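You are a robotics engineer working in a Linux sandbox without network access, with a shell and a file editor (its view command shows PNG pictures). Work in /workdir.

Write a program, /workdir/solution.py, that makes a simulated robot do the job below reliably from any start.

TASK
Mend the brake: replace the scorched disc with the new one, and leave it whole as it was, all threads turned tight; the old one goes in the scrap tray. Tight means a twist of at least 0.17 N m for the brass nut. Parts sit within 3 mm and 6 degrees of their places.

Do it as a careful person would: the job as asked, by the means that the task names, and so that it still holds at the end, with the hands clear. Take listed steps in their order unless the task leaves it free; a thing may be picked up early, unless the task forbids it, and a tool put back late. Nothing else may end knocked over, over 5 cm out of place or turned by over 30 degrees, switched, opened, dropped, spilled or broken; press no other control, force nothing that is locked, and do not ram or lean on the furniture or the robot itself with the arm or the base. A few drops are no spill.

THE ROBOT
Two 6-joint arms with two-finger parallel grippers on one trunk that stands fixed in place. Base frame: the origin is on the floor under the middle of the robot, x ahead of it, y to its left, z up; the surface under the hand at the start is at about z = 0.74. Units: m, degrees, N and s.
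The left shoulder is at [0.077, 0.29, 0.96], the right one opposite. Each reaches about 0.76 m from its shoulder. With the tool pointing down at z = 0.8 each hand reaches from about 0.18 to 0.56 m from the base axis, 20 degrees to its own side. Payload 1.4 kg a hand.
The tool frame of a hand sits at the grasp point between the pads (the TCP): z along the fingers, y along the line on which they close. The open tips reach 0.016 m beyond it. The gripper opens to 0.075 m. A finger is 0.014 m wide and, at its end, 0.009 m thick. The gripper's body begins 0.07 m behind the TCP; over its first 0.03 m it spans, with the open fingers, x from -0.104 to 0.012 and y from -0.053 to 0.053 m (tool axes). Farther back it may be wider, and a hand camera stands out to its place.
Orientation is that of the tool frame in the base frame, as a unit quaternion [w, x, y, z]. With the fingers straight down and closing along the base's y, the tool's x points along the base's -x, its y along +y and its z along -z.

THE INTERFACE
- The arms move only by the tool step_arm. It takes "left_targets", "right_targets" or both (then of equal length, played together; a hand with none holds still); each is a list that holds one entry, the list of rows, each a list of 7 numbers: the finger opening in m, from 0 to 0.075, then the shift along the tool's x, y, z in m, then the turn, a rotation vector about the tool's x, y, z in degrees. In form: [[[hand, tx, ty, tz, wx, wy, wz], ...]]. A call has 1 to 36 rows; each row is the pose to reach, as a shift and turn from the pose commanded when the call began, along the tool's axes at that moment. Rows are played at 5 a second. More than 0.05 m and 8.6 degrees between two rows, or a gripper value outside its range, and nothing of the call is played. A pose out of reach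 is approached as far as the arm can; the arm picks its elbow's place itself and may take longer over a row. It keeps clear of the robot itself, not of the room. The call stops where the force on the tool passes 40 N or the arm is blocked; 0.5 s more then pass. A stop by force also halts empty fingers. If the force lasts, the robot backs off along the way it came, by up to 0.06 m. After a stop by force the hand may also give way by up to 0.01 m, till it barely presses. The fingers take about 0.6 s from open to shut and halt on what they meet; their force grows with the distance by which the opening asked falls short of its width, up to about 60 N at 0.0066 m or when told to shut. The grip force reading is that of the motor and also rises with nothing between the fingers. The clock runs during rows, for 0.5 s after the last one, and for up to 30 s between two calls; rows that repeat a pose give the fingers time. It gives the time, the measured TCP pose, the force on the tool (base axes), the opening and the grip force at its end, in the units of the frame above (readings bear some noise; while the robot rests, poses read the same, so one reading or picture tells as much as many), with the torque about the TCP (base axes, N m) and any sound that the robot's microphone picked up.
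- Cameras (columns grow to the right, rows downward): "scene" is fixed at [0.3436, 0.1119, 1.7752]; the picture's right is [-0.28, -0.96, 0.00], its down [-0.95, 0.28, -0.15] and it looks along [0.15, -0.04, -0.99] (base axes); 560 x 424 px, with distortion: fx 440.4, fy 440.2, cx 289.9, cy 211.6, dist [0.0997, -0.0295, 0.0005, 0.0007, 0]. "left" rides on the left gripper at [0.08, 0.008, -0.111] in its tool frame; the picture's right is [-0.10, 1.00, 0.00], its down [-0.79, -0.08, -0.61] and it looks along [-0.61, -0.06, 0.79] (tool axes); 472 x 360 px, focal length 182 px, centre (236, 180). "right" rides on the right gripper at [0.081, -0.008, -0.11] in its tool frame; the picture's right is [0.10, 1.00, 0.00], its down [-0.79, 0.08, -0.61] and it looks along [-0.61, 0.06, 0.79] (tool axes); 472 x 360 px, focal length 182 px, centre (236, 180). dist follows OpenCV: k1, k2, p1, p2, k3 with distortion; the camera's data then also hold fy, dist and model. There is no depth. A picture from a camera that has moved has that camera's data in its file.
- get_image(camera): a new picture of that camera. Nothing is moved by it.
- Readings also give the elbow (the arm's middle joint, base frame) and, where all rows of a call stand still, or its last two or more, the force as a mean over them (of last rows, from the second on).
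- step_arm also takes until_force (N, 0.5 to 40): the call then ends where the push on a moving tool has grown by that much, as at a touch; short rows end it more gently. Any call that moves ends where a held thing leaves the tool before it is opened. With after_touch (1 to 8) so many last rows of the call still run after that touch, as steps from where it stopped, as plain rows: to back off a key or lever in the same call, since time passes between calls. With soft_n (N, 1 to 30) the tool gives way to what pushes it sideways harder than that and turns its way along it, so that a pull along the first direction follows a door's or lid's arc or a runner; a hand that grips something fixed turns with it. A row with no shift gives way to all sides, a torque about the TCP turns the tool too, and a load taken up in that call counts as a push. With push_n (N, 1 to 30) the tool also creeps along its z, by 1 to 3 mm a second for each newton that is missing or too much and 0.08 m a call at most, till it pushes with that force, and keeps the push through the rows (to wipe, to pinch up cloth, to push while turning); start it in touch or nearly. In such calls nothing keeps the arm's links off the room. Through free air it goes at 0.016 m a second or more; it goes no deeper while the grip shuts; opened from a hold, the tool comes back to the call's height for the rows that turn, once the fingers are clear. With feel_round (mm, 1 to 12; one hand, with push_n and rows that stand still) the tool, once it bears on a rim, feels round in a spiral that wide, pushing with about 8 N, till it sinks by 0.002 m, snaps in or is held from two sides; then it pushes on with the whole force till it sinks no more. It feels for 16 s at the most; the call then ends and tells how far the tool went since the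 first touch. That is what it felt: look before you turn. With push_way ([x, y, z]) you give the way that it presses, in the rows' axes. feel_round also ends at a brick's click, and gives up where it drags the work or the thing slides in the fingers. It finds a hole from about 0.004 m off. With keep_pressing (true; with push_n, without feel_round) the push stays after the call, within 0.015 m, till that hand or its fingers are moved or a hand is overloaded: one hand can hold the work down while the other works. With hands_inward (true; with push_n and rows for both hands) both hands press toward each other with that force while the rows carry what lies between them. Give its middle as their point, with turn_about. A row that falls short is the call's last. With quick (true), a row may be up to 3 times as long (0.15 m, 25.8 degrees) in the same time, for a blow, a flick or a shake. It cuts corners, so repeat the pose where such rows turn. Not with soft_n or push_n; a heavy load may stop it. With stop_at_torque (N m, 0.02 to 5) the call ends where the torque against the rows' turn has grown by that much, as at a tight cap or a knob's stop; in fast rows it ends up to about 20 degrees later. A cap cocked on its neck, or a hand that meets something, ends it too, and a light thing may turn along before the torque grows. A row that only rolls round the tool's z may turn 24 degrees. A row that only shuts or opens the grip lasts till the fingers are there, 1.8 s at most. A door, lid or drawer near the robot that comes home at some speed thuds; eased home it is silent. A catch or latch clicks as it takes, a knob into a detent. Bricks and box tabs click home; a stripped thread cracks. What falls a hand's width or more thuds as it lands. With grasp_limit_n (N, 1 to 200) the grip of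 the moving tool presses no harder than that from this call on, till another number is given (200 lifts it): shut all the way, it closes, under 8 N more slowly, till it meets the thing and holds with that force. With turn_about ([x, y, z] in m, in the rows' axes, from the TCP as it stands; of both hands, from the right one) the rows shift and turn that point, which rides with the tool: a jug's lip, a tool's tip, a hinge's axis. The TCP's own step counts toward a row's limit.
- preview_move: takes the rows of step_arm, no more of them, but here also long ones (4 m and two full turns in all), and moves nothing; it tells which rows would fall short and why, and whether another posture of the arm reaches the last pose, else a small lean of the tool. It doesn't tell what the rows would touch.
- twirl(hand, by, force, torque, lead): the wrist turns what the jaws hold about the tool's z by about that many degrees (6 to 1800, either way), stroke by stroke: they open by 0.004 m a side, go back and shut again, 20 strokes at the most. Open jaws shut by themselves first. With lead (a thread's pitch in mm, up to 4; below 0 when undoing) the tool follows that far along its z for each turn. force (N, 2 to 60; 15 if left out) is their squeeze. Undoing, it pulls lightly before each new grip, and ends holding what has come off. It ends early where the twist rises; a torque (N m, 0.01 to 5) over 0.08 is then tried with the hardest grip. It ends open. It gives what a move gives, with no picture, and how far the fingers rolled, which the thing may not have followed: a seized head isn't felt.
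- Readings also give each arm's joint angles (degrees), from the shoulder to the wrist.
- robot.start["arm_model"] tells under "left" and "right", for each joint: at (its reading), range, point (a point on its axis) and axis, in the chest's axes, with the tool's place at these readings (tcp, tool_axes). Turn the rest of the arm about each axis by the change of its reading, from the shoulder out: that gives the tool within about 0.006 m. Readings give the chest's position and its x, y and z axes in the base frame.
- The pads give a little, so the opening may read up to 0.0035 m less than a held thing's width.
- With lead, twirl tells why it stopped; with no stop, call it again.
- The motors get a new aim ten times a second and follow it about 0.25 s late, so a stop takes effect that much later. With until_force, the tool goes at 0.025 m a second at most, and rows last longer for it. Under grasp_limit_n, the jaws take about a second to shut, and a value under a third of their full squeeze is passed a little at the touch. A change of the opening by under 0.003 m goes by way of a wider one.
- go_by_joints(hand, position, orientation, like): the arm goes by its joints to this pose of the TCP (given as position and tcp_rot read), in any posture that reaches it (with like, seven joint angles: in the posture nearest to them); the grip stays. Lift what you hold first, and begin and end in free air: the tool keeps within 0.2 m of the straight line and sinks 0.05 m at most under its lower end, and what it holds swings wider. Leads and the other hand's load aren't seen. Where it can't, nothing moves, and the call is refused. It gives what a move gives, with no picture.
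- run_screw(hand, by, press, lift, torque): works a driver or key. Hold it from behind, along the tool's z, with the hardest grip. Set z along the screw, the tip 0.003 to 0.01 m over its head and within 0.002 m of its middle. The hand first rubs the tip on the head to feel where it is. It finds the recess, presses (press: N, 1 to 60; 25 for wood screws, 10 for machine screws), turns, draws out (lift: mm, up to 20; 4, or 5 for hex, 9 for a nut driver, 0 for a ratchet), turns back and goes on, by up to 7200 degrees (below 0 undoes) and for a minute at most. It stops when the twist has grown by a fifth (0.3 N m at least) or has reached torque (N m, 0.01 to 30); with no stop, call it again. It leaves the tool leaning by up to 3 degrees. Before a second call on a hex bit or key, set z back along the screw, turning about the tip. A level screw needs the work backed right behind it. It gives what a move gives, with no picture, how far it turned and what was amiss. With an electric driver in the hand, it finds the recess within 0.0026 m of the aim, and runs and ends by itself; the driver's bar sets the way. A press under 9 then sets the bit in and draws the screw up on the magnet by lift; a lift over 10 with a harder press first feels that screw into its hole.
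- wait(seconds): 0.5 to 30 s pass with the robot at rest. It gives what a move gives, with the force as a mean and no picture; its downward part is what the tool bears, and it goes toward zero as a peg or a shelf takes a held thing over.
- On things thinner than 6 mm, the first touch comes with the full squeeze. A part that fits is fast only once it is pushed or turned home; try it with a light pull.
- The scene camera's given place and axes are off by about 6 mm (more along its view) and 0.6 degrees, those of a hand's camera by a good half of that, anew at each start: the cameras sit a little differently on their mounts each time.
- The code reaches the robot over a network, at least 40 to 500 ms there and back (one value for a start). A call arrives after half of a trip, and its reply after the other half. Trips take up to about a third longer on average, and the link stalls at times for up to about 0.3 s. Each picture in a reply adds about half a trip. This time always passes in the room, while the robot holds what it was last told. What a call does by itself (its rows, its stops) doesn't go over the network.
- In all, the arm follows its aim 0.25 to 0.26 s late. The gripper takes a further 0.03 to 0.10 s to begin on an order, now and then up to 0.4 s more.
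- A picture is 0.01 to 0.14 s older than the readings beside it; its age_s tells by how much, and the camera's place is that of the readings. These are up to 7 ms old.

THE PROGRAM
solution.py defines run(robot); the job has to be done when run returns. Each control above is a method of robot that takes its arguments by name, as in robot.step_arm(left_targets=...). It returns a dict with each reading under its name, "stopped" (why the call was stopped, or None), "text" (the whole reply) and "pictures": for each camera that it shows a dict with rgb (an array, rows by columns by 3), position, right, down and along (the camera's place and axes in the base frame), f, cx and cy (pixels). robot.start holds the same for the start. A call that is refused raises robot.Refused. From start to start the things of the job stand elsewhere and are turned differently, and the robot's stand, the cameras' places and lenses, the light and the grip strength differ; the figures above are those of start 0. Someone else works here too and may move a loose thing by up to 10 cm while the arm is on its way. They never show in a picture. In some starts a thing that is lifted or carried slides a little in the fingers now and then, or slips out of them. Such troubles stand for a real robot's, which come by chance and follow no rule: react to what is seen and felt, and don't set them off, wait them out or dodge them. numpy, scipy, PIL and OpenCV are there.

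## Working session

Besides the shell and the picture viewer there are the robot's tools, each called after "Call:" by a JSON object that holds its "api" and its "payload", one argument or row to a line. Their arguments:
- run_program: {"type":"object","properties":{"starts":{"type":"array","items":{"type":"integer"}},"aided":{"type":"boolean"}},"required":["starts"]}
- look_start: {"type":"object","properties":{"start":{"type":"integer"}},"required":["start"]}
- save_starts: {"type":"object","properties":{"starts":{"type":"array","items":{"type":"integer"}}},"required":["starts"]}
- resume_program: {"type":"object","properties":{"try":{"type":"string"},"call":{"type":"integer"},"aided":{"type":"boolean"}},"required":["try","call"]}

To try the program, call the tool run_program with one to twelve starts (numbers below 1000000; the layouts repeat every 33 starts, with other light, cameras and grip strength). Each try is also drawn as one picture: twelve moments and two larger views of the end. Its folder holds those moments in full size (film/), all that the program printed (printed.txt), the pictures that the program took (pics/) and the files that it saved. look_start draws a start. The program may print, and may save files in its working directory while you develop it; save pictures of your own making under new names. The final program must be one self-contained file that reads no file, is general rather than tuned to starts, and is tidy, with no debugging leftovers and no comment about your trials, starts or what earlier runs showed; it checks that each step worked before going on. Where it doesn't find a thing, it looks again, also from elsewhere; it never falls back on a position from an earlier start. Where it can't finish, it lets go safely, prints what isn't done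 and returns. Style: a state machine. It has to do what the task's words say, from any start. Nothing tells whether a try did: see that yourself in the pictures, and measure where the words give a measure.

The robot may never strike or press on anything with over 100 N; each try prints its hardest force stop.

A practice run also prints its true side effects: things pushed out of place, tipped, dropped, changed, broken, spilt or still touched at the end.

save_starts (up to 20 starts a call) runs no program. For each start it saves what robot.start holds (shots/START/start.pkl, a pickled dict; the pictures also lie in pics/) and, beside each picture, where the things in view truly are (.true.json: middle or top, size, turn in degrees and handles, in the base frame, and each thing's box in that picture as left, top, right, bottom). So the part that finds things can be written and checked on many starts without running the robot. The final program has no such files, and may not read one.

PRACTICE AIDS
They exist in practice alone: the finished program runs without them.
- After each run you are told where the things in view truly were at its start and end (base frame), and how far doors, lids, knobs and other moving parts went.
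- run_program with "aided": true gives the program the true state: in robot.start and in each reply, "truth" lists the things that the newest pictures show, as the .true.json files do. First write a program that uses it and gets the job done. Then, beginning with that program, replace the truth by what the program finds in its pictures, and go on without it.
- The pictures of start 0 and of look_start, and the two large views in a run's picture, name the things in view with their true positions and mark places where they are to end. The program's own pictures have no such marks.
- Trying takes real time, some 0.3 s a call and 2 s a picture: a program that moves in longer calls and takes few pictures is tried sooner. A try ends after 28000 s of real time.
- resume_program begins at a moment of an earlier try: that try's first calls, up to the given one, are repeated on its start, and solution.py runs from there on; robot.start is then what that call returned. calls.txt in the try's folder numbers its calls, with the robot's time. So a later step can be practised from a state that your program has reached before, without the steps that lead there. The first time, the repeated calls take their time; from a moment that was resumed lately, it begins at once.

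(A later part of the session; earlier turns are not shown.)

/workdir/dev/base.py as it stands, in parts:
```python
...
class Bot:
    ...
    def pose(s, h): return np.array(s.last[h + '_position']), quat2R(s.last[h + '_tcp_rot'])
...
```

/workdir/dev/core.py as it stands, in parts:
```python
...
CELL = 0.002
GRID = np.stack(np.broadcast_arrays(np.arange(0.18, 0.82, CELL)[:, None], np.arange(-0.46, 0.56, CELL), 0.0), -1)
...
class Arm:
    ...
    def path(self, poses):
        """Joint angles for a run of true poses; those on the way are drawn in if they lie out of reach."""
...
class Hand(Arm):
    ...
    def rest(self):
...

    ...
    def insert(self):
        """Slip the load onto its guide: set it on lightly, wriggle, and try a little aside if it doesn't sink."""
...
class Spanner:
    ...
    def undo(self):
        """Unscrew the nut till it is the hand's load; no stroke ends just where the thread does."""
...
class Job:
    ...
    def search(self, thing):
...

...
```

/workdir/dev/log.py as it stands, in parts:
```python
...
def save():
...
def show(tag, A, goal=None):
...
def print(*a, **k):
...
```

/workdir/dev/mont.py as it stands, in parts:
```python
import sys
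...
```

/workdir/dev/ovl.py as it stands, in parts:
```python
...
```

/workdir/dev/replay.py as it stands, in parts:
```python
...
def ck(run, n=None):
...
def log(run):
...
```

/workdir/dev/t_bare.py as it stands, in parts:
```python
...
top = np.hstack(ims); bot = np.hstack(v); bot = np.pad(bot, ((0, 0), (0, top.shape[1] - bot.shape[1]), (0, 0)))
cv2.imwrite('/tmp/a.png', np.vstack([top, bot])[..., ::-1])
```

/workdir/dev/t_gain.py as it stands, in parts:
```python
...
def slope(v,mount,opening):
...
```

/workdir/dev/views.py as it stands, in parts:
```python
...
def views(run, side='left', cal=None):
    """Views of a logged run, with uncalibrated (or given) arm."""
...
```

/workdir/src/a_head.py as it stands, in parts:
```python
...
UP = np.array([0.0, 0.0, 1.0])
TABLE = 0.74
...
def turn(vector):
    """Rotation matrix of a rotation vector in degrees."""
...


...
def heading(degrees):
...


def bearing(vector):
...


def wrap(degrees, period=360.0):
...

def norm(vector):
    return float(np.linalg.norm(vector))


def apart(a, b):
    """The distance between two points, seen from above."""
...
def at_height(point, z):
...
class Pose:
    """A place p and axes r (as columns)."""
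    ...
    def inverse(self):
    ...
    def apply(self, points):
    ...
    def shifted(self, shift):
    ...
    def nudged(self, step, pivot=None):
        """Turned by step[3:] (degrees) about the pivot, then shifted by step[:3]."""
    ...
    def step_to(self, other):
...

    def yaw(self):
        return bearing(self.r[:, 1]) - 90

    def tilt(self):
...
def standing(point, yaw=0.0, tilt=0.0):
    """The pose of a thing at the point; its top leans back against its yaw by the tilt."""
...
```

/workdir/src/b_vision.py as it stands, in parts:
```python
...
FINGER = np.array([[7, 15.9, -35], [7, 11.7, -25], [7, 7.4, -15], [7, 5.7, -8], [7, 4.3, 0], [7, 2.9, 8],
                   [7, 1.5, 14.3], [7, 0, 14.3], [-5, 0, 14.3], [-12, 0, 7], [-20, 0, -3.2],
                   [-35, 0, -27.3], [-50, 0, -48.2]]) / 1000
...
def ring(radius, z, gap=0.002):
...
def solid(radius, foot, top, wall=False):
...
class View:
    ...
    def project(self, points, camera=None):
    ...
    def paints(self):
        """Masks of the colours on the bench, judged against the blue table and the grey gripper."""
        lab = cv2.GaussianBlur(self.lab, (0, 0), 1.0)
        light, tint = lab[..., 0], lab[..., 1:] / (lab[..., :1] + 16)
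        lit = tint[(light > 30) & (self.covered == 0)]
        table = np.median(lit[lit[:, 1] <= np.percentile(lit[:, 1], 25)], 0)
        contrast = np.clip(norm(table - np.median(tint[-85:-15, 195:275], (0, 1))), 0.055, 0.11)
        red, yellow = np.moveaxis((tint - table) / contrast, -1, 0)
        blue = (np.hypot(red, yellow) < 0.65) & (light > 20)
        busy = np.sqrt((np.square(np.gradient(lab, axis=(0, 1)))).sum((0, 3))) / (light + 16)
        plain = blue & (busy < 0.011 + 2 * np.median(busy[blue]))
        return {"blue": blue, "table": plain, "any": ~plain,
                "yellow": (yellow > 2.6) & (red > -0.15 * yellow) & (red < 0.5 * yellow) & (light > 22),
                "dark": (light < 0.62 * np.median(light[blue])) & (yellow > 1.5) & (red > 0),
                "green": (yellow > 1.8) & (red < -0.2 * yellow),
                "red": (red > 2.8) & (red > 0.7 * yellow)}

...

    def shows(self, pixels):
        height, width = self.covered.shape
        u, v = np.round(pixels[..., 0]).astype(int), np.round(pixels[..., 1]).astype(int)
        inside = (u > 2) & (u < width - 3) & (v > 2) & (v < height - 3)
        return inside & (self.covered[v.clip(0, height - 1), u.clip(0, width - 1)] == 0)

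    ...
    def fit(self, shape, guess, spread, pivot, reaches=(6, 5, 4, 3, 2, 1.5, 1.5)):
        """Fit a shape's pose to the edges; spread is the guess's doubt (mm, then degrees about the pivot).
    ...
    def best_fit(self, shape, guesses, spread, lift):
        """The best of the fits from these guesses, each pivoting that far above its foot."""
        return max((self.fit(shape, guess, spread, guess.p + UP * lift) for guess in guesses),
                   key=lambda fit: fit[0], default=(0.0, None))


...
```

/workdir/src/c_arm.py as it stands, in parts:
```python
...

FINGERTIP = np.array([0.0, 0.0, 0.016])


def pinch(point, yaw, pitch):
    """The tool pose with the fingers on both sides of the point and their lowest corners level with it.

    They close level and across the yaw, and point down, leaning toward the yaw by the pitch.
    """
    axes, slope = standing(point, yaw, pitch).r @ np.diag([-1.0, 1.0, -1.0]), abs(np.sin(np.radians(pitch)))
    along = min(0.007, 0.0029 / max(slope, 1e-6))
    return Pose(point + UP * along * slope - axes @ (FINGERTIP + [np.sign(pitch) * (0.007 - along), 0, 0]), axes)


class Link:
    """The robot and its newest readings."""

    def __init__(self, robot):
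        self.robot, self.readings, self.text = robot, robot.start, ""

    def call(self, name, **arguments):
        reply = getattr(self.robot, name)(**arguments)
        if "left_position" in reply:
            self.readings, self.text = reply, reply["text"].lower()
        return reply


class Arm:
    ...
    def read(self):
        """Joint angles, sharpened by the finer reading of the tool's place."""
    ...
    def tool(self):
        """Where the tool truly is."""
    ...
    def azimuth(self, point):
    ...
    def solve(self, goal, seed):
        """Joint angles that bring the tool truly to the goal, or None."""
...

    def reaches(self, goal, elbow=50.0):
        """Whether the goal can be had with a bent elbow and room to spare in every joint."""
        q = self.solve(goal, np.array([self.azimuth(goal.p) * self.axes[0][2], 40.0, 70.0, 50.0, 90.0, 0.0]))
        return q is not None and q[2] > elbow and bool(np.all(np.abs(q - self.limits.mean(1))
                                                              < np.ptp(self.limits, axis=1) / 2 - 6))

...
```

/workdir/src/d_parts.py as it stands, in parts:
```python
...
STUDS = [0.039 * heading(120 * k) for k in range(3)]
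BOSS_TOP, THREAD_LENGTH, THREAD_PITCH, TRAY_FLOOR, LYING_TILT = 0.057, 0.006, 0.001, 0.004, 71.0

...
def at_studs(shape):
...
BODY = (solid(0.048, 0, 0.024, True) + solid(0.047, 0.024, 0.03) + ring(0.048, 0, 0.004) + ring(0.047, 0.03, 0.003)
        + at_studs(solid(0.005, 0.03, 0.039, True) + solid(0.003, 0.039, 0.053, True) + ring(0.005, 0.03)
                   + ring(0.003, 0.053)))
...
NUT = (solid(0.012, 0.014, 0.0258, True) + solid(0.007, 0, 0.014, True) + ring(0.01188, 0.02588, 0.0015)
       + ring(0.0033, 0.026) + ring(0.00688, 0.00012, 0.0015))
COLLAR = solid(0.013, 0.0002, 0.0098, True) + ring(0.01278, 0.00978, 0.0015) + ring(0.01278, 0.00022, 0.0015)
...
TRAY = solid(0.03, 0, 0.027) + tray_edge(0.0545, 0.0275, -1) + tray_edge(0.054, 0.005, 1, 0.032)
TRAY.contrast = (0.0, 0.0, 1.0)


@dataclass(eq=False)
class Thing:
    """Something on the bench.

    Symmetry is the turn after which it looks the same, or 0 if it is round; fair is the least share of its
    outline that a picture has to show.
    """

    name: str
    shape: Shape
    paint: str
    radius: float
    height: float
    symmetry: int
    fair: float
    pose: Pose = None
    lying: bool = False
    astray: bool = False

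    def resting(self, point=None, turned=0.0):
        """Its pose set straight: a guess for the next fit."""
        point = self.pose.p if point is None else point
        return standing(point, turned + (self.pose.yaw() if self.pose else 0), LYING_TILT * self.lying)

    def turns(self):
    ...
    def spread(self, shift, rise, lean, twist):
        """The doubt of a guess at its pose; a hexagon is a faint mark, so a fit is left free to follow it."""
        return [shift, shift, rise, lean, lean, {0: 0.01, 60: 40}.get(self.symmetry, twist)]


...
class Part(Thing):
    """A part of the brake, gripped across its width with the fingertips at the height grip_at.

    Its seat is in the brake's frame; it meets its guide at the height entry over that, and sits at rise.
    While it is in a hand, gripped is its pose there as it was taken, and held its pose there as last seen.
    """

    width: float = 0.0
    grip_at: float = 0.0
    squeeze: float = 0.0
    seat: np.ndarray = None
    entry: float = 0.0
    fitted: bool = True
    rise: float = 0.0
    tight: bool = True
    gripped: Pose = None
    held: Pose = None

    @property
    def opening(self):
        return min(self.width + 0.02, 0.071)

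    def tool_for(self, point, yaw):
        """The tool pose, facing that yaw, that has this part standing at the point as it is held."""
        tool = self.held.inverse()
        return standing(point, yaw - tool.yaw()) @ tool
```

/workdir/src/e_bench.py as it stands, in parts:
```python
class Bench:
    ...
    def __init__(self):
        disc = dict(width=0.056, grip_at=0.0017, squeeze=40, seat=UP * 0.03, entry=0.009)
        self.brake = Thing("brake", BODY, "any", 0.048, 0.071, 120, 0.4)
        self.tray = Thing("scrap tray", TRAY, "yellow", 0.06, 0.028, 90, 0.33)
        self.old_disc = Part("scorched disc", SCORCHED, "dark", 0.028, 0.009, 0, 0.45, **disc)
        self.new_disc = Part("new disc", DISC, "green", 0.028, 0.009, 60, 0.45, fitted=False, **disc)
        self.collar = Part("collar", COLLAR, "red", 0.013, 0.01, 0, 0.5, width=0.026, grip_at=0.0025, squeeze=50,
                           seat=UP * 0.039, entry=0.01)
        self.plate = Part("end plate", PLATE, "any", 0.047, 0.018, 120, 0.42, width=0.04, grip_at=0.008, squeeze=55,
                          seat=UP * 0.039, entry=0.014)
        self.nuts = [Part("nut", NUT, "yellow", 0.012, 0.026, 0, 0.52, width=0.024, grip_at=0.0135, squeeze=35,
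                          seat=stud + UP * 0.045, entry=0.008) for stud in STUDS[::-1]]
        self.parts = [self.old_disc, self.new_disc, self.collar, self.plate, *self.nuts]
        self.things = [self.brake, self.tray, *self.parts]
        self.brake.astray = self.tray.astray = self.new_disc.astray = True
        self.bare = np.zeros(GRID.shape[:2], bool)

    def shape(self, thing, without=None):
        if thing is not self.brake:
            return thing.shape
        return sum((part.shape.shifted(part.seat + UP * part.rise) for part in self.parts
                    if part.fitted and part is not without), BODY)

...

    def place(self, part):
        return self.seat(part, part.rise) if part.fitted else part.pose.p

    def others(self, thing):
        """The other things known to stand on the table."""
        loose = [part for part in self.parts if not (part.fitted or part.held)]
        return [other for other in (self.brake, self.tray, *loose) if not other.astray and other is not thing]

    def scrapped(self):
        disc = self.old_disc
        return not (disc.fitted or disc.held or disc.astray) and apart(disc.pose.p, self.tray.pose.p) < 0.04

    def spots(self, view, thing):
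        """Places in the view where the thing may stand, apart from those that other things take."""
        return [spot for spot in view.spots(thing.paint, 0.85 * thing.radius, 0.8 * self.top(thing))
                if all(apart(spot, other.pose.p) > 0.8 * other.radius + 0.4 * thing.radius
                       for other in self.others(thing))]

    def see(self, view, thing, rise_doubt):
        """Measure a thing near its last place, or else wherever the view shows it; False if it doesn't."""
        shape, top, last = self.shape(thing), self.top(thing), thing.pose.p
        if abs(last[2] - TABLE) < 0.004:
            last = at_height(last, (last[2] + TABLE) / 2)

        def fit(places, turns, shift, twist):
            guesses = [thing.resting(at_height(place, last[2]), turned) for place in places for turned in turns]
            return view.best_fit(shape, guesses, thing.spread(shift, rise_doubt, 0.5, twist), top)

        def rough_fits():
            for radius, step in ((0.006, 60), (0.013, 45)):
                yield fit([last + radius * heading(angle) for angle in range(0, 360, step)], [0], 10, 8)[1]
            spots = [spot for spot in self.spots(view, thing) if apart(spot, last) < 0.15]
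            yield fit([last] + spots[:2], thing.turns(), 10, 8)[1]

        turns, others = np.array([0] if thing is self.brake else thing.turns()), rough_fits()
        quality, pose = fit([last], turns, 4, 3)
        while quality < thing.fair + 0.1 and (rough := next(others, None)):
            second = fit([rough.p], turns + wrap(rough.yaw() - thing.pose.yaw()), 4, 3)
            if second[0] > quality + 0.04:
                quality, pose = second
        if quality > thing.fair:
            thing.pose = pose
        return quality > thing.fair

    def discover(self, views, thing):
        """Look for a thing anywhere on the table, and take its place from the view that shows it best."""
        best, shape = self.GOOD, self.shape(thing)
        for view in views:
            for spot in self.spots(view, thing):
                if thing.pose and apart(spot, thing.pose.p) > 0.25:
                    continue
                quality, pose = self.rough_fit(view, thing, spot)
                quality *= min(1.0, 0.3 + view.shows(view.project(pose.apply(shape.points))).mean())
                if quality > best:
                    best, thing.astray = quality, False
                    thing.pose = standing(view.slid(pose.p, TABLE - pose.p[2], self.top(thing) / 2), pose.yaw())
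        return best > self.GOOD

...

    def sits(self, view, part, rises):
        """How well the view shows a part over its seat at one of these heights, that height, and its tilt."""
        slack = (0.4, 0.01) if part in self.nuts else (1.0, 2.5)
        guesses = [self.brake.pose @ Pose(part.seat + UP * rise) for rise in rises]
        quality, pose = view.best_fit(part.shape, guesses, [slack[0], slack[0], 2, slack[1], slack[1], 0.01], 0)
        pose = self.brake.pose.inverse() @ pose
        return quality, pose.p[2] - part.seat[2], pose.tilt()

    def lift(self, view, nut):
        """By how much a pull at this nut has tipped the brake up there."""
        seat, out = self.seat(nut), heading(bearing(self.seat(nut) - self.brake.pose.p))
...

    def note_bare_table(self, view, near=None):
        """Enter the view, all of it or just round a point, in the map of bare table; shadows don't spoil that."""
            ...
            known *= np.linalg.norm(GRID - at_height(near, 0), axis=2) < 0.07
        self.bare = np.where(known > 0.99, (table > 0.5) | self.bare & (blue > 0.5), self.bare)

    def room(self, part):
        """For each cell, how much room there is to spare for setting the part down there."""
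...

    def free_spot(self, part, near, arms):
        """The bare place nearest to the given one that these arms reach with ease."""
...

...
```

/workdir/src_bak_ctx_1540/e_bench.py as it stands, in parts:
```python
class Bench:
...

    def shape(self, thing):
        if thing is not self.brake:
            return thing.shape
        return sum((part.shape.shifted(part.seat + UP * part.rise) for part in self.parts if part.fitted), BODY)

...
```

```bash
cd /workdir; cp -r src src_bak_ctx_1730; cat dev/replay.py dev/mock.py dev/sub.py dev/seg.sh; ls runs | tail -30
```

```text
"""Views of a logged run with the calibration of its last checkpoint."""
import sys, pickle, glob; sys.path.insert(0,'/workdir/dev')
import core
from core import *
from ovl import overlay
from mont import mont
np.set_printoptions(precision=4, suppress=True, linewidth=200)
class _In(pickle.Unpickler):
    def persistent_load(self, pid): return None if pid == 'Link()' else getattr(core, pid)
def ck(run, n=None):
    ns = sorted(int(f.split('ck_')[1][:-4]) for f in glob.glob(f'/workdir/runs/{run}/ck_*.pkl'))
    k = max(x for x in ns if n is None or x <= n)
    return _In(open(f'/workdir/runs/{run}/ck_{k}.pkl','rb')).load()[0]
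_L = {}
def log(run):
    if run not in _L:
        if len(_L) > 2: _L.pop(next(iter(_L)))
        _L[run] = sum((pickle.load(open(f,'rb')) for f in sorted(glob.glob(f'/workdir/runs/{run}/log*.pkl'))), [])
    return _L[run]
def view(run, i):
    L = log(run); name, kw, o = L[i]; assert name == 'get_image', name
    side = kw['camera']; A = getattr(ck(run), side)
    class R: start = L[0][2]
    A.link = Link(R); A.link.readings = next(L[j][2] for j in range(i, -1, -1) if 'left_position' in L[j][2])
    A.q = A.read(); A.slack = np.zeros(6)
    v = View(o['pictures'][side], A.tool() @ A.mount, A.gain); v.cover_gripper(A.mount, A.width())
    v.rgb, v.truth, v.tool, v.i, v.arm = o['pictures'][side]['rgb'], o.get('truth'), A.tool(), i, A
    return v
def shots(run, a=0, b=10**9): return [i for i, e in enumerate(log(run)) if e[0] == 'get_image' and a <= i <= b]
def true(v, name): return [t for t in v.truth if t['name'] == name and 'centre' in t]
"""Offline logic check: ideal arms with friction, ideal vision, simple contacts."""
import sys, os, pickle, importlib.util, numpy as np, time
sys.path.insert(0, '/workdir/dev'); from lay import truth
spec = importlib.util.spec_from_file_location('sol', os.environ.get('SOL', '/workdir/solution.py')); os.makedirs('/tmp/mock', exist_ok=True); os.chdir('/tmp/mock')
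S = importlib.util.module_from_spec(spec); sys.modules['sol'] = S; spec.loader.exec_module(S)
from sol import UP, TABLE, Pose, standing, apart, wrap, norm
rng = np.random.default_rng(0)
class W: pass
class Obj:
    def __init__(s, name, shape, paint, pose, width=0, height=0, sym=0): s.__dict__.update(locals()); s.rise = None
def world(n):
    T = {t['name']: t for t in truth(n)}
    P = lambda name, dy: standing(S.at_height(np.array(T[name]['centre']), TABLE), T[name]['yaw'] + dy)
    B = P('brake body', 90); at = lambda p: B @ Pose(p)
    W.brake, W.tray = Obj('brake', None, 'any', B, sym=120), Obj('tray', S.TRAY, 'yellow', P('scrap tray', 0), sym=90)
    W.parts = [Obj('new', S.DISC, 'green', P('new disc', 90), .056, .009, 60), Obj('old', S.SCORCHED, 'dark', at(UP * .03), .056, .009, 0),
               Obj('collar', S.COLLAR, 'red', at(UP * .039), .026, .01), Obj('plate', S.PLATE, 'any', at(UP * .039), .04, .018, 120)]
    for st in S.STUDS: o = Obj('nut', S.NUT, 'yellow', at(st + UP * .045), .024, .026); o.rise = 0; W.parts.append(o)
    W.all = [W.brake, W.tray] + W.parts
def fit(self, shape, guess, spread, pivot, reaches=None):
    if not shape.solids: return .6, guess
    c = [o for o in W.all if o.shape is shape] or [W.brake]; o = min(c, key=lambda o: norm(o.pose.p - guess.p))
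    d = wrap(o.pose.yaw() - guess.yaw(), o.sym) if o.sym else 0
    if norm(o.pose.p - guess.p) > .015 or abs(d) > 12: return .2, guess
    return .6, standing(o.pose.p + rng.normal(size=3) * .0002, guess.yaw() + d)
def spots(self, paint, radius, height):
    out = []
    for o in W.all:
        u = self.project(o.pose.p); r = {'tray': .051, 'brake': .041, 'plate': .04}.get(o.name, o.width * .425)
        if o.paint == paint and abs(r - radius) < .004 and o.pose.p[2] < .75 and 20 < u[0] < 450 and 10 < u[1] < 300: out.append(S.at_height(o.pose.p + rng.normal(size=3) * .003, TABLE))
    return out
def bare(self, view, near=None):
    G = S.GRID; b = W.brake.pose.p; m = (G[..., 0] > b[0] - .15) & (G[..., 0] < b[0] + .2) & (G[..., 1] < b[1] + .38)
    for o in W.all:
        if o.pose.p[2] < .75: m &= np.hypot(G[..., 0] - o.pose.p[0], G[..., 1] - o.pose.p[1]) > {'tray': .07, 'brake': .06, 'plate': .047}.get(o.name, o.width / 2)
    self.bare = m
S.save = S.checkpoint = lambda *a: None
S.View.fit, S.View.spots, S.Bench.note_bare_table = fit, spots, bare
def support(o):
    p = o.pose.p
    if apart(p, W.brake.pose.p) < .06: return TABLE + {'new': .03, 'old': .03, 'collar': .039, 'plate': .039, 'nut': .051}[o.name]
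    return TABLE + (.004 if apart(p, W.tray.pose.p) < .05 else 0)
def push(a, z):
    q = a.q.copy()
    for _ in range(4):
        T, J = a.chain(q, True); d = J[2] / a.STIFFNESS; q = q + d * (z - T.p[2]) / (J[2] @ d)
    return q
class Robot:
    class Refused(Exception): pass
    def __init__(s, n):
        s.start = pickle.load(open(f'/workdir/shots/{n}/start.pkl', 'rb')); s.o = dict(s.start); s.calls = s.pics = 0
        s.arms = {h: S.Arm(S.Link(s), h) for h in ('left', 'right')}; s.C = {h: a.chain(a.q) for h, a in s.arms.items()}; s.held = {h: None for h in s.arms}; s.pitches = set()
    def step_arm(s, **kw):
        o = dict(s.o); o['tq'] = 0; o['text'] = ''; o['stopped'] = None; s.calls += 1
        for h, a in s.arms.items():
            if h + '_targets' not in kw: continue
            rows = np.array(kw[h + '_targets'][0]); assert len(rows) <= 36; C = s.C[h]; last = C; k = 3 if kw.get('quick') else 1; F = 0
            for r in rows:
                P = C @ Pose(r[1:4], S.turn(r[4:])); d = last.step_to(P); assert norm(d[:3]) < .05 * k and norm(d[3:]) < 8.6 * k and 0 <= r[0] <= .075; last = P
                T0 = a.chain(a.q); tip = T0.apply(S.FINGERTIP)
                if r[0] > .01: s.held[h] = None
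                elif not s.held[h]:
                    c = [x for x in W.parts if apart(x.pose.p, tip) < .008 and -.001 < tip[2] - x.pose.p[2] < x.height]
                    if c: x = max(c, key=lambda x: x.pose.p[2]); s.held[h] = x, T0.inverse() @ x.pose; s.pitches.add((h[0], x.name, round(180 - T0.tilt())))
                    else: print('   MISSED GRIP', tip)
                qc = a.solve(P, a.command); assert qc is not None, P.p
                a.command = qc; a.q = np.clip(a.q, qc - a.friction(qc), qc + a.friction(qc)); T = a.chain(a.q); F = 0
                if s.held[h]:
                    x, rel = s.held[h]; x.pose = T @ rel; dy = wrap(T.yaw() - T0.yaw())
                    if x.name == 'nut' and x.rise is None and dy < -2 and apart(x.pose.p, W.brake.pose.p) < .06 and x.pose.p[2] < .7915: x.rise = .006
                    if x.rise is not None:
                        x.rise += dy / 360e3
                        if x.rise < 0: x.rise = 0; o['stopped'] = 'torque' if 'stop_at_torque' in kw else None; o['tq'] = .3
                        if x.rise > .006: x.rise = None
                    dz = max(0, support(x) - x.pose.p[2]) if x.rise is None else TABLE + .045 + x.rise - x.pose.p[2]
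                    if dz: F = dz * 700 - 3; a.q = push(a, T.p[2] + dz); x.pose = a.chain(a.q) @ rel
                    if x.rise is not None: x.pose = W.brake.pose @ Pose(min(S.STUDS, key=lambda st: apart(W.brake.pose.apply(st), x.pose.p)) + UP * (.045 + x.rise))
                    if x.name == 'collar' and F > 8: o['text'] = 'heard: click'
                if o['stopped']: last = a.chain(a.q); a.command = a.q; break
            s.C[h] = last; q = np.zeros(7); q[a.JOINTS] = a.q
            o[h + '_joint angles'] = list(q); o[h + '_position'] = list(a.chain(a.q).p); o[h + '_opening'] = s.held[h][0].width - .0015 if s.held[h] else rows[-1][0]; o['clock'] = round(o['clock'] + .7 + .2 * len(rows), 1)
            o[h + '_wrist_force'] = [0, 0, F]; o[h + '_moment'] = [0, 0, o['tq']]
        s.o = o; return o
    def get_image(s, camera): s.pics += 1; return {'text': '', 'pictures': s.start['pictures']}
for n in map(int, sys.argv[1:]):
    world(n); t = time.time(); R = Robot(n); print('start', n, end=' '); S.run(R)
    print('   clock', R.o['clock'], 'calls', R.calls, 'pics', R.pics, 'cpu %.0f' % (time.time() - t), sorted(R.pitches), flush=True)
def sub(p, *pairs):
    p='/workdir/src/'+p if '/' not in p else p
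    s=open(p).read()
    for a,b in pairs:
        assert s.count(a)==1, (s.count(a), a)
        s=s.replace(a,b)
    open(p,'w').write(s)
#!/bin/sh
# seg.sh run from to
awk -v a=$2 -v b=$3 '$1>=a && $1<=b' /workdir/runs/$1/dev.txt | sed 's/  */ /g; s/\[ /[/g; s/ \]/]/g; s/ t [0-9.]* l / /; s/held-gripped/hg/' | cut -c1-${4:-190}
015_start100
015_start101
015_start102
015_start104
015_start107
015_start108
015_start111
015_start114
015_start116
015_start122
015_start123
015_start128
016_start133
016_start136
016_start138
016_start139
016_start148
016_start155
016_start156
016_start161
017_start4
017_start9
018_start199
018_start202
018_start204
018_start205
018_start211
018_start214
018_start222
018_start227
```

View /workdir/start0/pics/000_scene.png

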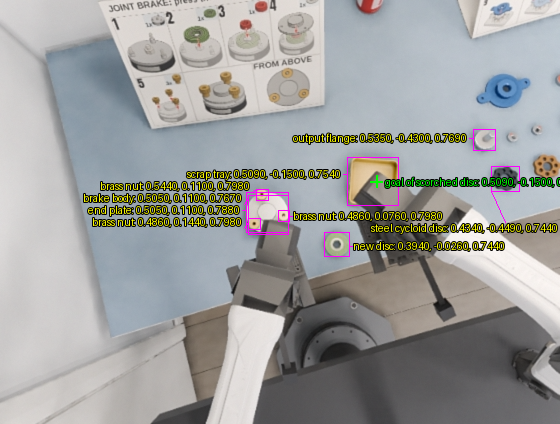

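```bash
cd /workdir; grep -h ">>" runs/018_*/dev.txt | sed 's/^[0-9]* *//' | cut -c1-260 | sed 's/[0-9.]\+/N/g' | sort | uniq -c | sort -rn | head -20; ls runs/018_start211 runs/018_start211/film | head -70 | tr '\n' ' '; tail -12 runs/018_start211/dev.txt | cut -c1-250
```

```text
    196 >> step_arm stops so far: N, the hardest at N N
     14 >> step_arm stopped in row N (left hand): the torque grew by the amount asked; the commanded pose is now the measured one
      6 >> step_arm heard: snap
      6 >> step_arm heard: pop
      3 >> step_arm stops so far: N, the hardest at N N | stopped in row N (left hand): the torque grew by the amount asked; the commanded pose is now the measured one
      2 >> step_arm stopped in row N (left hand): the held thing left the tool; the commanded pose is now the measured one
      1 >> step_arm stops so far: N, the hardest at N N | stopped in row N (left hand): the force on the tool passed its limit at N N (the readings are from after the stop); the commanded pose is now the measured one
runs/018_start211: calls.txt ck_100.pkl ck_165.pkl ck_17.pkl ck_25.pkl dev.txt film film.png log_00.pkl log_01.pkl log_02.pkl log_03.pkl log_04.pkl lost.pkl pics printed.txt solution.py  runs/018_start211/film: 00_0s.png 01_29s.png 02_68s.png 03_98s.png 04_130s.png 05_172s.png 06_253s.png 07_321s.png 08_401s.png 09_508s.png 10_673s.png 11_774s.png 248 grip<undo<unscrew t 763.3 l [587.7 158.3 822.7] y46  F [-8.1, 4.7, -0.3] Mz -0.03 op 0.0227 31.7 
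249 comes_off<undo t 764.6 l [589.2 158.1 828.6] y46 [ 1.5 -0.2  2.  -0.2 -0.6  0. ] F [1.4, 1.2, -2.6] Mz -0.06 op 0.0227 31.4 
250    truth N 595 159 809 y-32 | T 498 -26 754 y106
250  lift 2.0 q 0.51
251 comes_off<undo t 766.5 l [591.8 157.3 832.1] y46 [ 4.  -1.   5.4 -0.3 -1.1  0. ] F [-7.1, 3.1, -0.7] Mz -0.08 op 0.0227 30.9 
252    truth N 598 157 814 y-32 t1
252  lift 0.6 q 0.52
253    >> step_arm stopped in row 6 (left hand): the held thing left the tool; the commanded pose is now the measured one
253 !!!!! unscrew: the left arm was stopped: stopped in row 6 (left hand): the held thing left the tool; the commanded pose is now the measured one
253 LOST nut 592.7 157.8 858.4 y46.0 t143.4
255    truth N 622 139 753 y150 t180 | N 473 272 753 y-38
256    truth D 446 166 744 y-5 | P 556 159 788 y-90 | N 622 139 753 y150 t180 | N 473 272 753 y-38 | N 526 289 753 y-79 | B 555 160 767 y-90 | T 498 -26 754 y106
```

```bash
cd /workdir/dev; export OMP_NUM_THREADS=1; cat > /tmp/a.py <<'E'
import sys; sys.path.insert(0,'/workdir/dev')
from replay import *
from PIL import Image
ims=[]
for run in ['018_start199','018_start202','018_start204','018_start205','018_start211','018_start214','018_start222','018_start227']:
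    J=ck(run,40); B=J.bench
    im=np.dstack([B.bare*200]*3).astype(np.uint8)
    for t in (B.brake,B.tray,B.new_disc):
        i,j=(t.pose.p[:2]-GRID[0,0,:2])/CELL
        cv2.circle(im,(int(j),int(i)),int(t.radius/CELL),(255,0,0),1)
    i,j=(J.left.points[0][:2]-GRID[0,0,:2])/CELL
    for r in (.29,.44,.555): cv2.circle(im,(int(j),int(i)),int(r/CELL),(0,160,0),1)
    im=im[::-1,::-1].copy(); cv2.putText(im,run[4:],(5,15),0,.5,(255,255,0)); ims.append(im)
    print(run,B.brake.pose.p, GRID[B.bare][:,1].max())
Image.fromarray(np.vstack([np.hstack(ims[k:k+2]) for k in range(0,8,2)])).save('/tmp/a.png')
L=log('018_start211'); print([ (t['name'],t.get('centre')) for t in L[256][2]['truth']])
E
python3 /tmp/a.py
```

```text
018_start199 [0.5135 0.0658 0.74  ] 0.4760000000000008
018_start202 [0.4896 0.0683 0.74  ] 0.4800000000000008
018_start204 [0.5069 0.1054 0.74  ] 0.5180000000000009
018_start205 [0.5239 0.1012 0.74  ] 0.5100000000000009
018_start211 [0.5529 0.1641 0.74  ] 0.5580000000000009
018_start214 [0.561  0.1621 0.74  ] 0.5580000000000009
018_start222 [0.502  0.1184 0.74  ] 0.5340000000000009
018_start227 [0.5409 0.2164 0.74  ] 0.5580000000000009
[('new disc', [0.446, 0.166, 0.744]), ('end plate', [0.556, 0.159, 0.788]), ('brass nut', [0.622, 0.139, 0.753]), ('brass nut', [0.473, 0.272, 0.753]), ('brass nut', [0.526, 0.289, 0.753]), ('scrap tray', None), ('brake body', [0.555, 0.16, 0.767]), ('brake leaflet', [0.803, 0.05, 0.873]), ('scrap tray', [0.498, -0.026, 0.754]), ('steel cycloid disc', [0.484, -0.399, 0.744]), ('bronze cycloid disc', [0.485, -0.499, 0.744]), ('output flange', [0.585, -0.38, 0.769]), ('eccentric cam', [0.575, -0.45, 0.744]), ('eccentric cam', [0.575, -0.51, 0.744])]
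```

View /tmp/a.png

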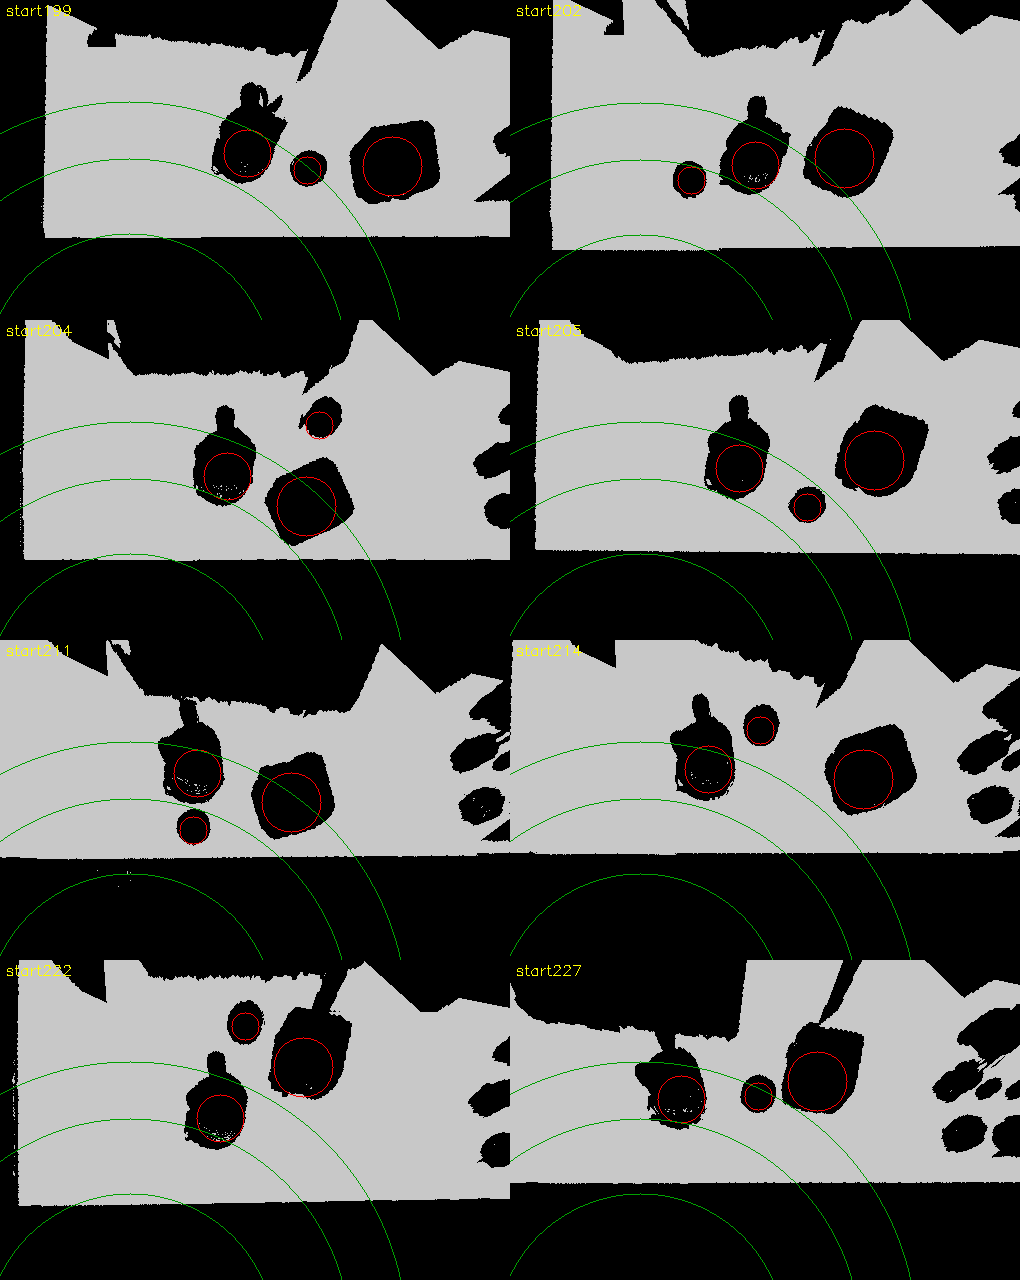

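```bash
cd /workdir; cat > /tmp/ed.py <<'E'
import sys; sys.path.insert(0,'/workdir/dev'); from sub import sub
sub('a_head.py',
('''def norm(vector):''','''def slope(sine):
    """The angle, in degrees, that has this sine; it is never negative."""
    return float(np.degrees(np.arcsin(min(abs(sine), 1))))


def norm(vector):'''),
('''    def yaw(self):''','''    def is_near(self, other, distance=0.008, angle=8.0):
        return norm(self.step_to(other) / np.repeat([distance, angle], 3)) < 1

    def yaw(self):'''))
sub('b_vision.py',
('''        blue = (np.hypot(red, yellow) < 0.65) & (light > 20)
''','''        blue = (np.hypot(red, yellow) < 0.65) & (light > 20)
        shaded = (np.abs(red) < 0.65) & (yellow > -1.5) & (yellow < 0.65) & (light > 20)
'''),
('''{"blue": blue, "table"''','''{"blue": shaded, "table"'''),
('''self.fit(shape, guess, spread, guess.p + UP * lift)''','''self.fit(shape, guess, spread, guess.apply(UP * lift))'''),
('''    def shows(self, pixels):''','''    def share(self, paint, points, size):
        """For each point, the share that the paint has of what shows round it in a patch of that size."""
        mask, pixels = np.float32(self.paints()[paint] & (self.covered == 0)), np.float32(self.project(points))
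        radii = size * self.focal / np.linalg.norm(points - self.pose.p, axis=-1)
        samples = [cv2.remap(mask, np.float32(pixels + radii[..., None] * heading(angle)[:2]), None, cv2.INTER_LINEAR)
                   for angle in range(0, 360, 30)]
        return np.mean(samples, 0)

    def shows(self, pixels):'''))
sub('c_arm.py',
('''    axes, slope = standing(point, yaw, pitch).r @ np.diag([-1.0, 1.0, -1.0]), abs(np.sin(np.radians(pitch)))
    along = min(0.007, 0.0029 / max(slope, 1e-6))
    return Pose(point + UP * along * slope - axes @ (FINGERTIP + [np.sign(pitch) * (0.007 - along), 0, 0]), axes)
''','''    axes, sine = standing(point, yaw, pitch).r @ np.diag([-1.0, 1.0, -1.0]), abs(np.sin(np.radians(pitch)))
    along = min(0.007, 0.0029 / max(sine, 1e-6))
    return Pose(point + UP * along * sine - axes @ (FINGERTIP + [np.sign(pitch) * (0.007 - along), 0, 0]), axes)


def pitch_of(tool):
    return float(np.degrees(np.arctan2(-tool.r[2, 0], -tool.r[2, 2])))
'''),
('''    """The robot and its newest readings."""

    def __init__(self, robot):
        self.robot, self.readings, self.text = robot, robot.start, ""
''','''    """The robot, its newest readings, and the count of the clicks that it has heard."""

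    def __init__(self, robot):
        self.robot, self.readings, self.text, self.clicks = robot, robot.start, "", 0
'''),
('''reply, reply["text"].lower()
''','''reply, reply["text"].lower()
            self.clicks += bool(re.search(r"heard:.*(click|snap)", self.text))
'''),
('''    def reaches(self, goal, elbow=50.0):
        """Whether the goal can be had with a bent elbow and room to spare in every joint."""
        q = self.solve(goal, np.array([self.azimuth(goal.p) * self.axes[0][2], 40.0, 70.0, 50.0, 90.0, 0.0]))
''','''    def posture(self, goal):
        return self.solve(goal, np.array([self.azimuth(goal.p) * self.axes[0][2], 40.0, 70.0, 50.0, 90.0, 0.0]))

    def reaches(self, goal, elbow=50.0):
        """Whether the goal can be had with a bent elbow and room to spare in every joint."""
        q = self.posture(goal)
'''))
E
python3 /tmp/ed.py; grep -n "slope" src/*.py | head -20
```

```text
src/a_head.py:47:def slope(sine):
src/b_vision.py:209:        slope, along = np.linalg.norm((profile[:, 4:] - profile[:, :-4]) * contrast, axis=2) / 3, along[2:-2]
src/b_vision.py:210:        a, b, c = slope[:, :-2], slope[:, 1:-1], slope[:, 2:]
src/b_vision.py:241:            slopes = np.stack([((m - pixels) * normals).sum(1) for m in moved], 1) * (spread / tiny)
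src/b_vision.py:244:                miss = offset - slopes @ step
src/b_vision.py:246:                step = np.linalg.solve(slopes.T @ (slopes * weight[:, None]) + np.eye(6),
src/b_vision.py:247:                                       slopes.T @ (weight * offset) - x / spread)
src/b_vision.py:250:        return float(np.mean(strength * np.exp(-0.5 * ((offset - slopes @ step) / 0.5) ** 2))), pose
```

```bash
cd /workdir; cat > /tmp/ed.py <<'E'
import sys; sys.path.insert(0,'/workdir/dev'); from sub import sub
sub('a_head.py', ('''def slope(sine):
    """The angle, in degrees, that has this sine; it is never negative."""''','''def arcsine(sine):
    """The size, in degrees, of the angle that has this sine."""'''))
sub('c_arm.py', ('''FINGERTIP = np.array([0.0, 0.0, 0.016])
''','''FINGERTIP = np.array([0.0, 0.0, 0.016])
FINGER_SKIN = np.array([[x, y, z] for z in np.linspace(-0.048, 0.0143, 18)
                        for x in np.linspace(np.interp(z, *FINGER[:7:-1, [2, 0]].T), 0.007, 6)
                        for y in (0, max(np.interp(z, *FINGER[:7, [2, 1]].T), 0.006))])
HOUSING = np.array(list(itertools.product(np.linspace(-0.104, 0.012, 10), np.linspace(-0.053, 0.053, 9), [-0.07])))
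CAMERA_CASE = [0.005, 0, -0.008] + 0.014 * np.array(list(itertools.product((-1, 0, 1), repeat=3)))
'''))
sub('d_parts.py',
('TRAY_FLOOR, LYING_TILT = 0.057, 0.006, 0.001, 0.004, 71.0','TRAY_FLOOR = 0.057, 0.006, 0.001, 0.004'),
('''        + at_studs(solid(0.005, 0.03, 0.039, True)''','''        + solid(0.0085, 0.03, 0.039) + solid(0.0045, 0.039, 0.049)
        + at_studs(solid(0.005, 0.03, 0.039, True)'''),
('''       + ring(0.0033, 0.026) + ring(0.00688, 0.00012, 0.0015))''','''       + ring(0.01188, 0.01412, 0.0015) + ring(0.00688, 0.00012, 0.0015) + ring(0.0033, 0.026) + ring(0.0033, 0))'''),
('''TRAY.contrast = (0.0, 0.0, 1.0)
''','''TRAY.contrast = (0.0, 0.0, 1.0)

# The tilts and yaws in which a part that has fallen may come to rest.
LEANING = ((0, 0), *itertools.product((20, 45), range(0, 360, 45)))
ON_EDGE = (*LEANING, *((90, yaw) for yaw in range(-90, 90, 30)))
TOPPLED = ((0, 0), (180, 0), *((85, yaw) for yaw in range(0, 360, 30)))
'''),
('''    outline that a picture has to show.
''','''    outline that a picture has to show. Upset, it lies, leans or is hemmed in; astray, it has to be looked for.
'''),
('lying: bool','upset: bool'),
('''    def resting(self, point=None, turned=0.0):
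        """Its pose set straight: a guess for the next fit."""
        point = self.pose.p if point is None else point
        return standing(point, turned + (self.pose.yaw() if self.pose else 0), LYING_TILT * self.lying)
''','''    def resting(self, point, turned=0.0):
        """Its pose moved to the point, and set straight unless it is upset."""
        return Pose(point, self.pose.r @ turn(UP * turned)) if self.upset else standing(point, self.pose.yaw() + turned)

    def middle(self, pose):
        return pose.apply(UP * self.height / 2)

    def lowest(self, pose):
        return pose.apply(self.shape.points)[:, 2].min()
'''),
('''        return [shift, shift, rise, lean, lean, {0''','''        if self.upset:
            return [shift, shift, 3, 5, 5, 5]
        return [shift, shift, rise, lean, lean, {0'''),
('''    While it is in a hand,''','''    Let go with less tilt than steady, it comes to stand.
    While it is in a hand,'''),
('''    fitted: bool = True
''','''    falls: tuple = LEANING
    steady: float = 35.0
    fitted: bool = True
'''),
('''        return min(self.width + 0.02, 0.071)
''','''        return min(self.width + (0.012 if self.upset else 0.02), 0.071)

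    @property
    def span(self):
        """Its size between the fingers."""
        return self.height if self.held and abs(self.held.r[1, 2]) > 0.7 else self.width

    def grasp(self, pose, yaw, pitch):
        """The tool pose for gripping it: the tool leans with it, or, if it lies, grips across it or end to end."""
        axis = pose.r[:, 2]
        if pose.tilt() < 45:
            return Pose(pose.p, turn(heading(bearing(axis) + 90) * pose.tilt())) @ pinch(UP * self.grip_at, yaw, pitch)
        endwise = abs(axis @ heading(yaw + 90)) > 0.7
        point = self.middle(pose) + axis * (0 if endwise else self.grip_at / 2)
        return pinch(at_height(point, max(point[2] - 0.0085, self.lowest(pose) + 0.0025)), yaw, pitch)

    def awkwardness(self, yaw, pitch):
        """How ill a grip at this yaw and pitch would serve to stand it up: by the tilt that the wrist can't undo."""
        ahead, aside, up = self.pose.r[:, 2] @ turn(UP * yaw)
        if self.pose.tilt() < 45:
            return arcsine(aside)
        left_over = abs(wrap(pitch + bearing([up, ahead]) - 4)) - 46
        return np.inf if 15 < arcsine(aside) < 68 else max(left_over, arcsine(aside))

    def flaw(self, tool):
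        """How ill it is left if the tool lets it go like this: it should stand, or else lie along x."""
        pose = tool @ self.held
        return pose.tilt() if pose.tilt() < self.steady else 50 + abs(pose.tilt() - 85) + arcsine(pose.r[1, 2])
'''),
('''        return standing(point, yaw - tool.yaw()) @ tool
''','''        return standing(point, yaw - tool.yaw()) @ tool

    def laid(self, point, yaw, pitch):
        """The tool pose, at that yaw and about that pitch, that rests this part on the point."""
        tool = pinch(point, yaw, pitch)
        if (tool @ self.held).tilt() < 6:
            tool = self.tool_for(point, yaw)
        lowest = min(self.lowest(tool @ self.held), tool.apply(FINGER_SKIN)[:, 2].min() - 0.002)
        return tool.shifted(point - at_height(self.middle(tool @ self.held), lowest))
'''))
s=open('/workdir/src/e_bench.py').read()
def between(a,b): i=s.index(a); return s[i:s.index(b,i)]
sub('e_bench.py',
('seat=UP * 0.039, entry=0.01)','seat=UP * 0.039, entry=0.01, falls=ON_EDGE)'),
('entry=0.008) for stud','entry=0.008, falls=TOPPLED, steady=12) for stud'),
('''    def shape(self, thing, without=None):''','''    def shape(self, thing):'''),
('''for part in self.parts
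                    if part.fitted and part is not without), BODY)''','''for part in self.parts if part.fitted), BODY)'''),
(between('    def place(self','    def spots(self'),'''    def place(self, part):
        """A part's pose, on the brake or off it."""
        return self.brake.resting(self.seat(part, part.rise)) if part.fitted else part.resting(part.pose.p)

    def others(self, thing):
        """The other things known to stand on the table."""
        loose = [part for part in self.parts if not (part.fitted or part.held or part.astray)]
        return [other for other in (self.brake, self.tray, *loose) if other.pose and other is not thing]

    def lose(self, part):
        """Note that a part is not where it was thought to be."""
        if part.fitted:
            part.pose = self.place(part)
        part.astray, part.fitted, part.tight = True, False, False

    def scrapped(self):
        disc, tray = self.old_disc, self.tray
        if disc.fitted or disc.held or disc.astray:
            return False
        return apart(disc.middle(disc.pose), tray.pose.p) < 0.04 and disc.middle(disc.pose)[2] < TABLE + tray.height

    def ground(self, points, things, margin=0.0, table=TABLE):
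        """The height of what is under each point, with these things made wider by the margin."""
        heights = [np.full(len(points), table)]
        for thing in things:
            if thing is self.tray:
                out = np.abs(thing.pose.inverse().apply(points)[:, :2]).max(1)
                heights.append(np.where(out < 0.055 + margin, TABLE + TRAY_FLOOR, table))
                heights.append(np.where(np.abs(out - 0.052) < 0.003 + margin, TABLE + thing.height, table))
                continue
            for x, y, radius, _, top in self.shape(thing).solids:
                inside = np.linalg.norm((points - thing.pose.apply([x, y, top]))[:, :2], axis=1) < radius + margin
                heights.append(np.where(inside, TABLE + top, table))
        return np.max(heights, 0)

'''),
('''        if abs(last[2] - TABLE) < 0.004:
            last = at_height(last, (last[2] + TABLE) / 2)
''','''        gap = (thing.lowest(thing.pose) if thing.upset else last[2]) - TABLE
        if abs(gap) < 0.004:
            last = last - UP * gap / 2
'''),
('''                if thing.pose and apart(spot, thing.pose.p) > 0.25:''','''                if thing.pose and apart(spot, thing.pose.p) > 0.25:'''),
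('''    def sits(self''','''    def hunt(self, views, part, reach):
        """Look, within that reach of its last place, for a part that may lie anyhow; two views have to show it."""
        twins = [self.place(other) for other in self.parts
                 if other.shape is part.shape and not (other is part or other.astray)]
        best, found, spread = part.fair - 0.06, None, [4, 4, 4, 10, 10, 10]
        for view, guesses in self.leads(views, part, reach):
            quality, pose = view.best_fit(part.shape, guesses, spread, part.height / 2)
            if quality > best - 0.15 and all(norm(part.middle(pose) - part.middle(twin)) > 0.016 for twin in twins):
                fits = sorted((other.best_fit(part.shape, [pose], spread, part.height / 2) for other in views),
                              key=lambda fit: -fit[0])
                if (fits[0][0] + fits[1][0]) / 2 > best:
                    best, found = (fits[0][0] + fits[1][0]) / 2, fits[0][1]
        part.pose = found or part.pose
        return bool(found)

    def leads(self, views, part, reach):
        """Guesses at a lost part's pose, each lot with a view: on its seat, and wherever its paint shows."""
        last, cells = part.middle(part.pose), GRID[::3, ::3].reshape(-1, 3)
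        if apart(last, self.brake.pose.p) < reach + self.brake.radius:
            for view in views:
                yield view, [self.brake.pose @ Pose(part.seat + UP * part.entry * share) for share in (0, 0.5, 1)]
        cells = cells[np.linalg.norm(cells - at_height(last, 0), axis=1) < reach]
        cells = cells + UP * (self.ground(cells, self.others(part))[:, None] + part.height / 2)
        inner, outer = np.moveaxis([view.shares(part.paint, cells, [0.6 * part.radius, 2 * part.radius])
                                    for view in views], 1, 0)
        score = np.sort(inner - 0.5 * outer, 0)[-2:].mean(0) - np.linalg.norm(cells - last, axis=1)
        score[np.sort(inner, 0)[-2] < 0.3] = -np.inf
        for _ in range(150):
            best = score.argmax()
            if score[best] == -np.inf:
                return
            yield views[inner[:, best].argmax()], self.rests(part, cells[best])
            score[np.linalg.norm(cells[:, :2] - cells[best, :2], axis=1) < max(0.009, 0.3 * part.radius)] = -np.inf

    def rests(self, part, point):
        """The ways in which the part may have come to rest with its middle about the point: those that leave it low."""
        skin, rests = np.vstack([part.shape.points * [scale, scale, 1] for scale in (1, 0.6, 0.2)]), []
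        for margin in (0, -0.005):
            poses = [standing(point, yaw, tilt) @ Pose(-UP * part.height / 2) for tilt, yaw in part.falls]
            lifts = [(self.ground(pose.apply(skin), self.others(part), margin) - pose.apply(skin)[:, 2]).max()
                     for pose in poses]
            poses = [pose.shifted(UP * lift) for pose, lift in zip(poses, lifts) if lift < min(lifts) + 0.009]
            rests += [pose for pose in poses if not any(pose.is_near(rest, 0.003) for rest in rests)]
        return rests

    def regain(self, part):
        """Note how a part that has been found again stands: on the table, on its stud, or upset."""
        pose, seat = part.pose, self.seat(part)
        part.astray, part.rise = False, float(np.clip(pose.p[2] - seat[2], 0.001, part.entry))
        part.fitted = part in self.nuts and pose.tilt() < 15 and norm(pose.p - seat - UP * part.rise) < 0.007
        on_table = abs(pose.p[2] - TABLE) < 0.008 and self.ground(pose.p[None], self.others(part))[0] == TABLE
        part.upset = not (part.fitted or on_table and pose.tilt() < 10)

    def sits(self'''),
(between('    def lift(self','    def note_bare'),'''    def hangs(self, view, nut, rise):
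        """Whether the brake has come up with a nut that was lifted by that much."""
        brake, out = self.brake, heading(bearing(self.seat(nut) - self.brake.pose.p))
        tipping = np.cross(out, UP) * np.degrees(rise / (brake.radius + apart(nut.seat, 0 * UP)))
        down = [brake.pose, brake.pose.shifted(UP * 0.004)]
        up = [brake.pose.shifted(UP * rise), brake.pose.nudged(np.r_[0, 0, 0, tipping], brake.pose.p - brake.radius * out)]
        down, up = (view.best_fit(self.shape(brake), guesses, [3, 3, 1.5, 1.5, 1.5, 3], self.top(brake) / 2)[0]
                    for guesses in (down, up))
        return up > down

'''),
(s[s.index('    def free_spot('):],'''    def free_spots(self, part, near, arms):
        """Bare places that these arms reach with ease, beginning near the given one; an upset part goes close in."""
        room, spots = self.room(part), []
        cost = np.linalg.norm(GRID - at_height(near, 0), axis=2) + 10.0 * (room < 0) + 4 * np.maximum(0.018 - room, 0)
        for arm in arms:
            radius = np.linalg.norm(GRID - at_height(arm.points[0], 0), axis=2)
            cost += 10.0 * ((radius < 0.29) | (radius > 0.555)) + np.maximum(radius - 0.5, 0)
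            cost += 3 * np.maximum(radius - 0.42, 0) * part.upset
        while cost.min() < 0.6 and len(spots) < 40:
            spots.append(at_height(GRID.reshape(-1, 3)[cost.argmin()], TABLE))
            cost[np.linalg.norm(GRID - at_height(spots[-1], 0), axis=2) < 0.025] = np.inf
        return spots
'''),
('''np.where(known > 0.99, (table > 0.5) | self.bare & (blue > 0.5), self.bare)
''','''np.where(known > 0.99, (table > 0.5) | self.bare & (blue > 0.5), self.bare)
        self.left_edge = GRID[self.bare, 1].max(initial=self.brake.pose.p[1])
'''),
('''        self.bare = np.zeros(GRID.shape[:2], bool)
''','''        self.bare, self.left_edge = np.zeros(GRID.shape[:2], bool), np.inf
'''))
s=open('/workdir/src/b_vision.py').read()
sub('b_vision.py',(between('    def share(self','    def shows(self'),'''    def shares(self, paint, points, radii):
        """For each radius and each point, the share that the paint has of a circle round it."""
        mask, pixels = np.float32(self.paints()[paint] & (self.covered == 0)), self.project(points)
        circle = np.array([heading(angle)[:2] for angle in range(0, 360, 30)])
        scales = self.focal / np.linalg.norm(points - self.pose.p, axis=1)[:, None, None]
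        return [cv2.remap(mask, np.float32(pixels[:, None] + radius * scales * circle), None, cv2.INTER_LINEAR).mean(1)
                for radius in radii]

'''))
E
python3 /tmp/ed.py
```

```text
(no output)
```

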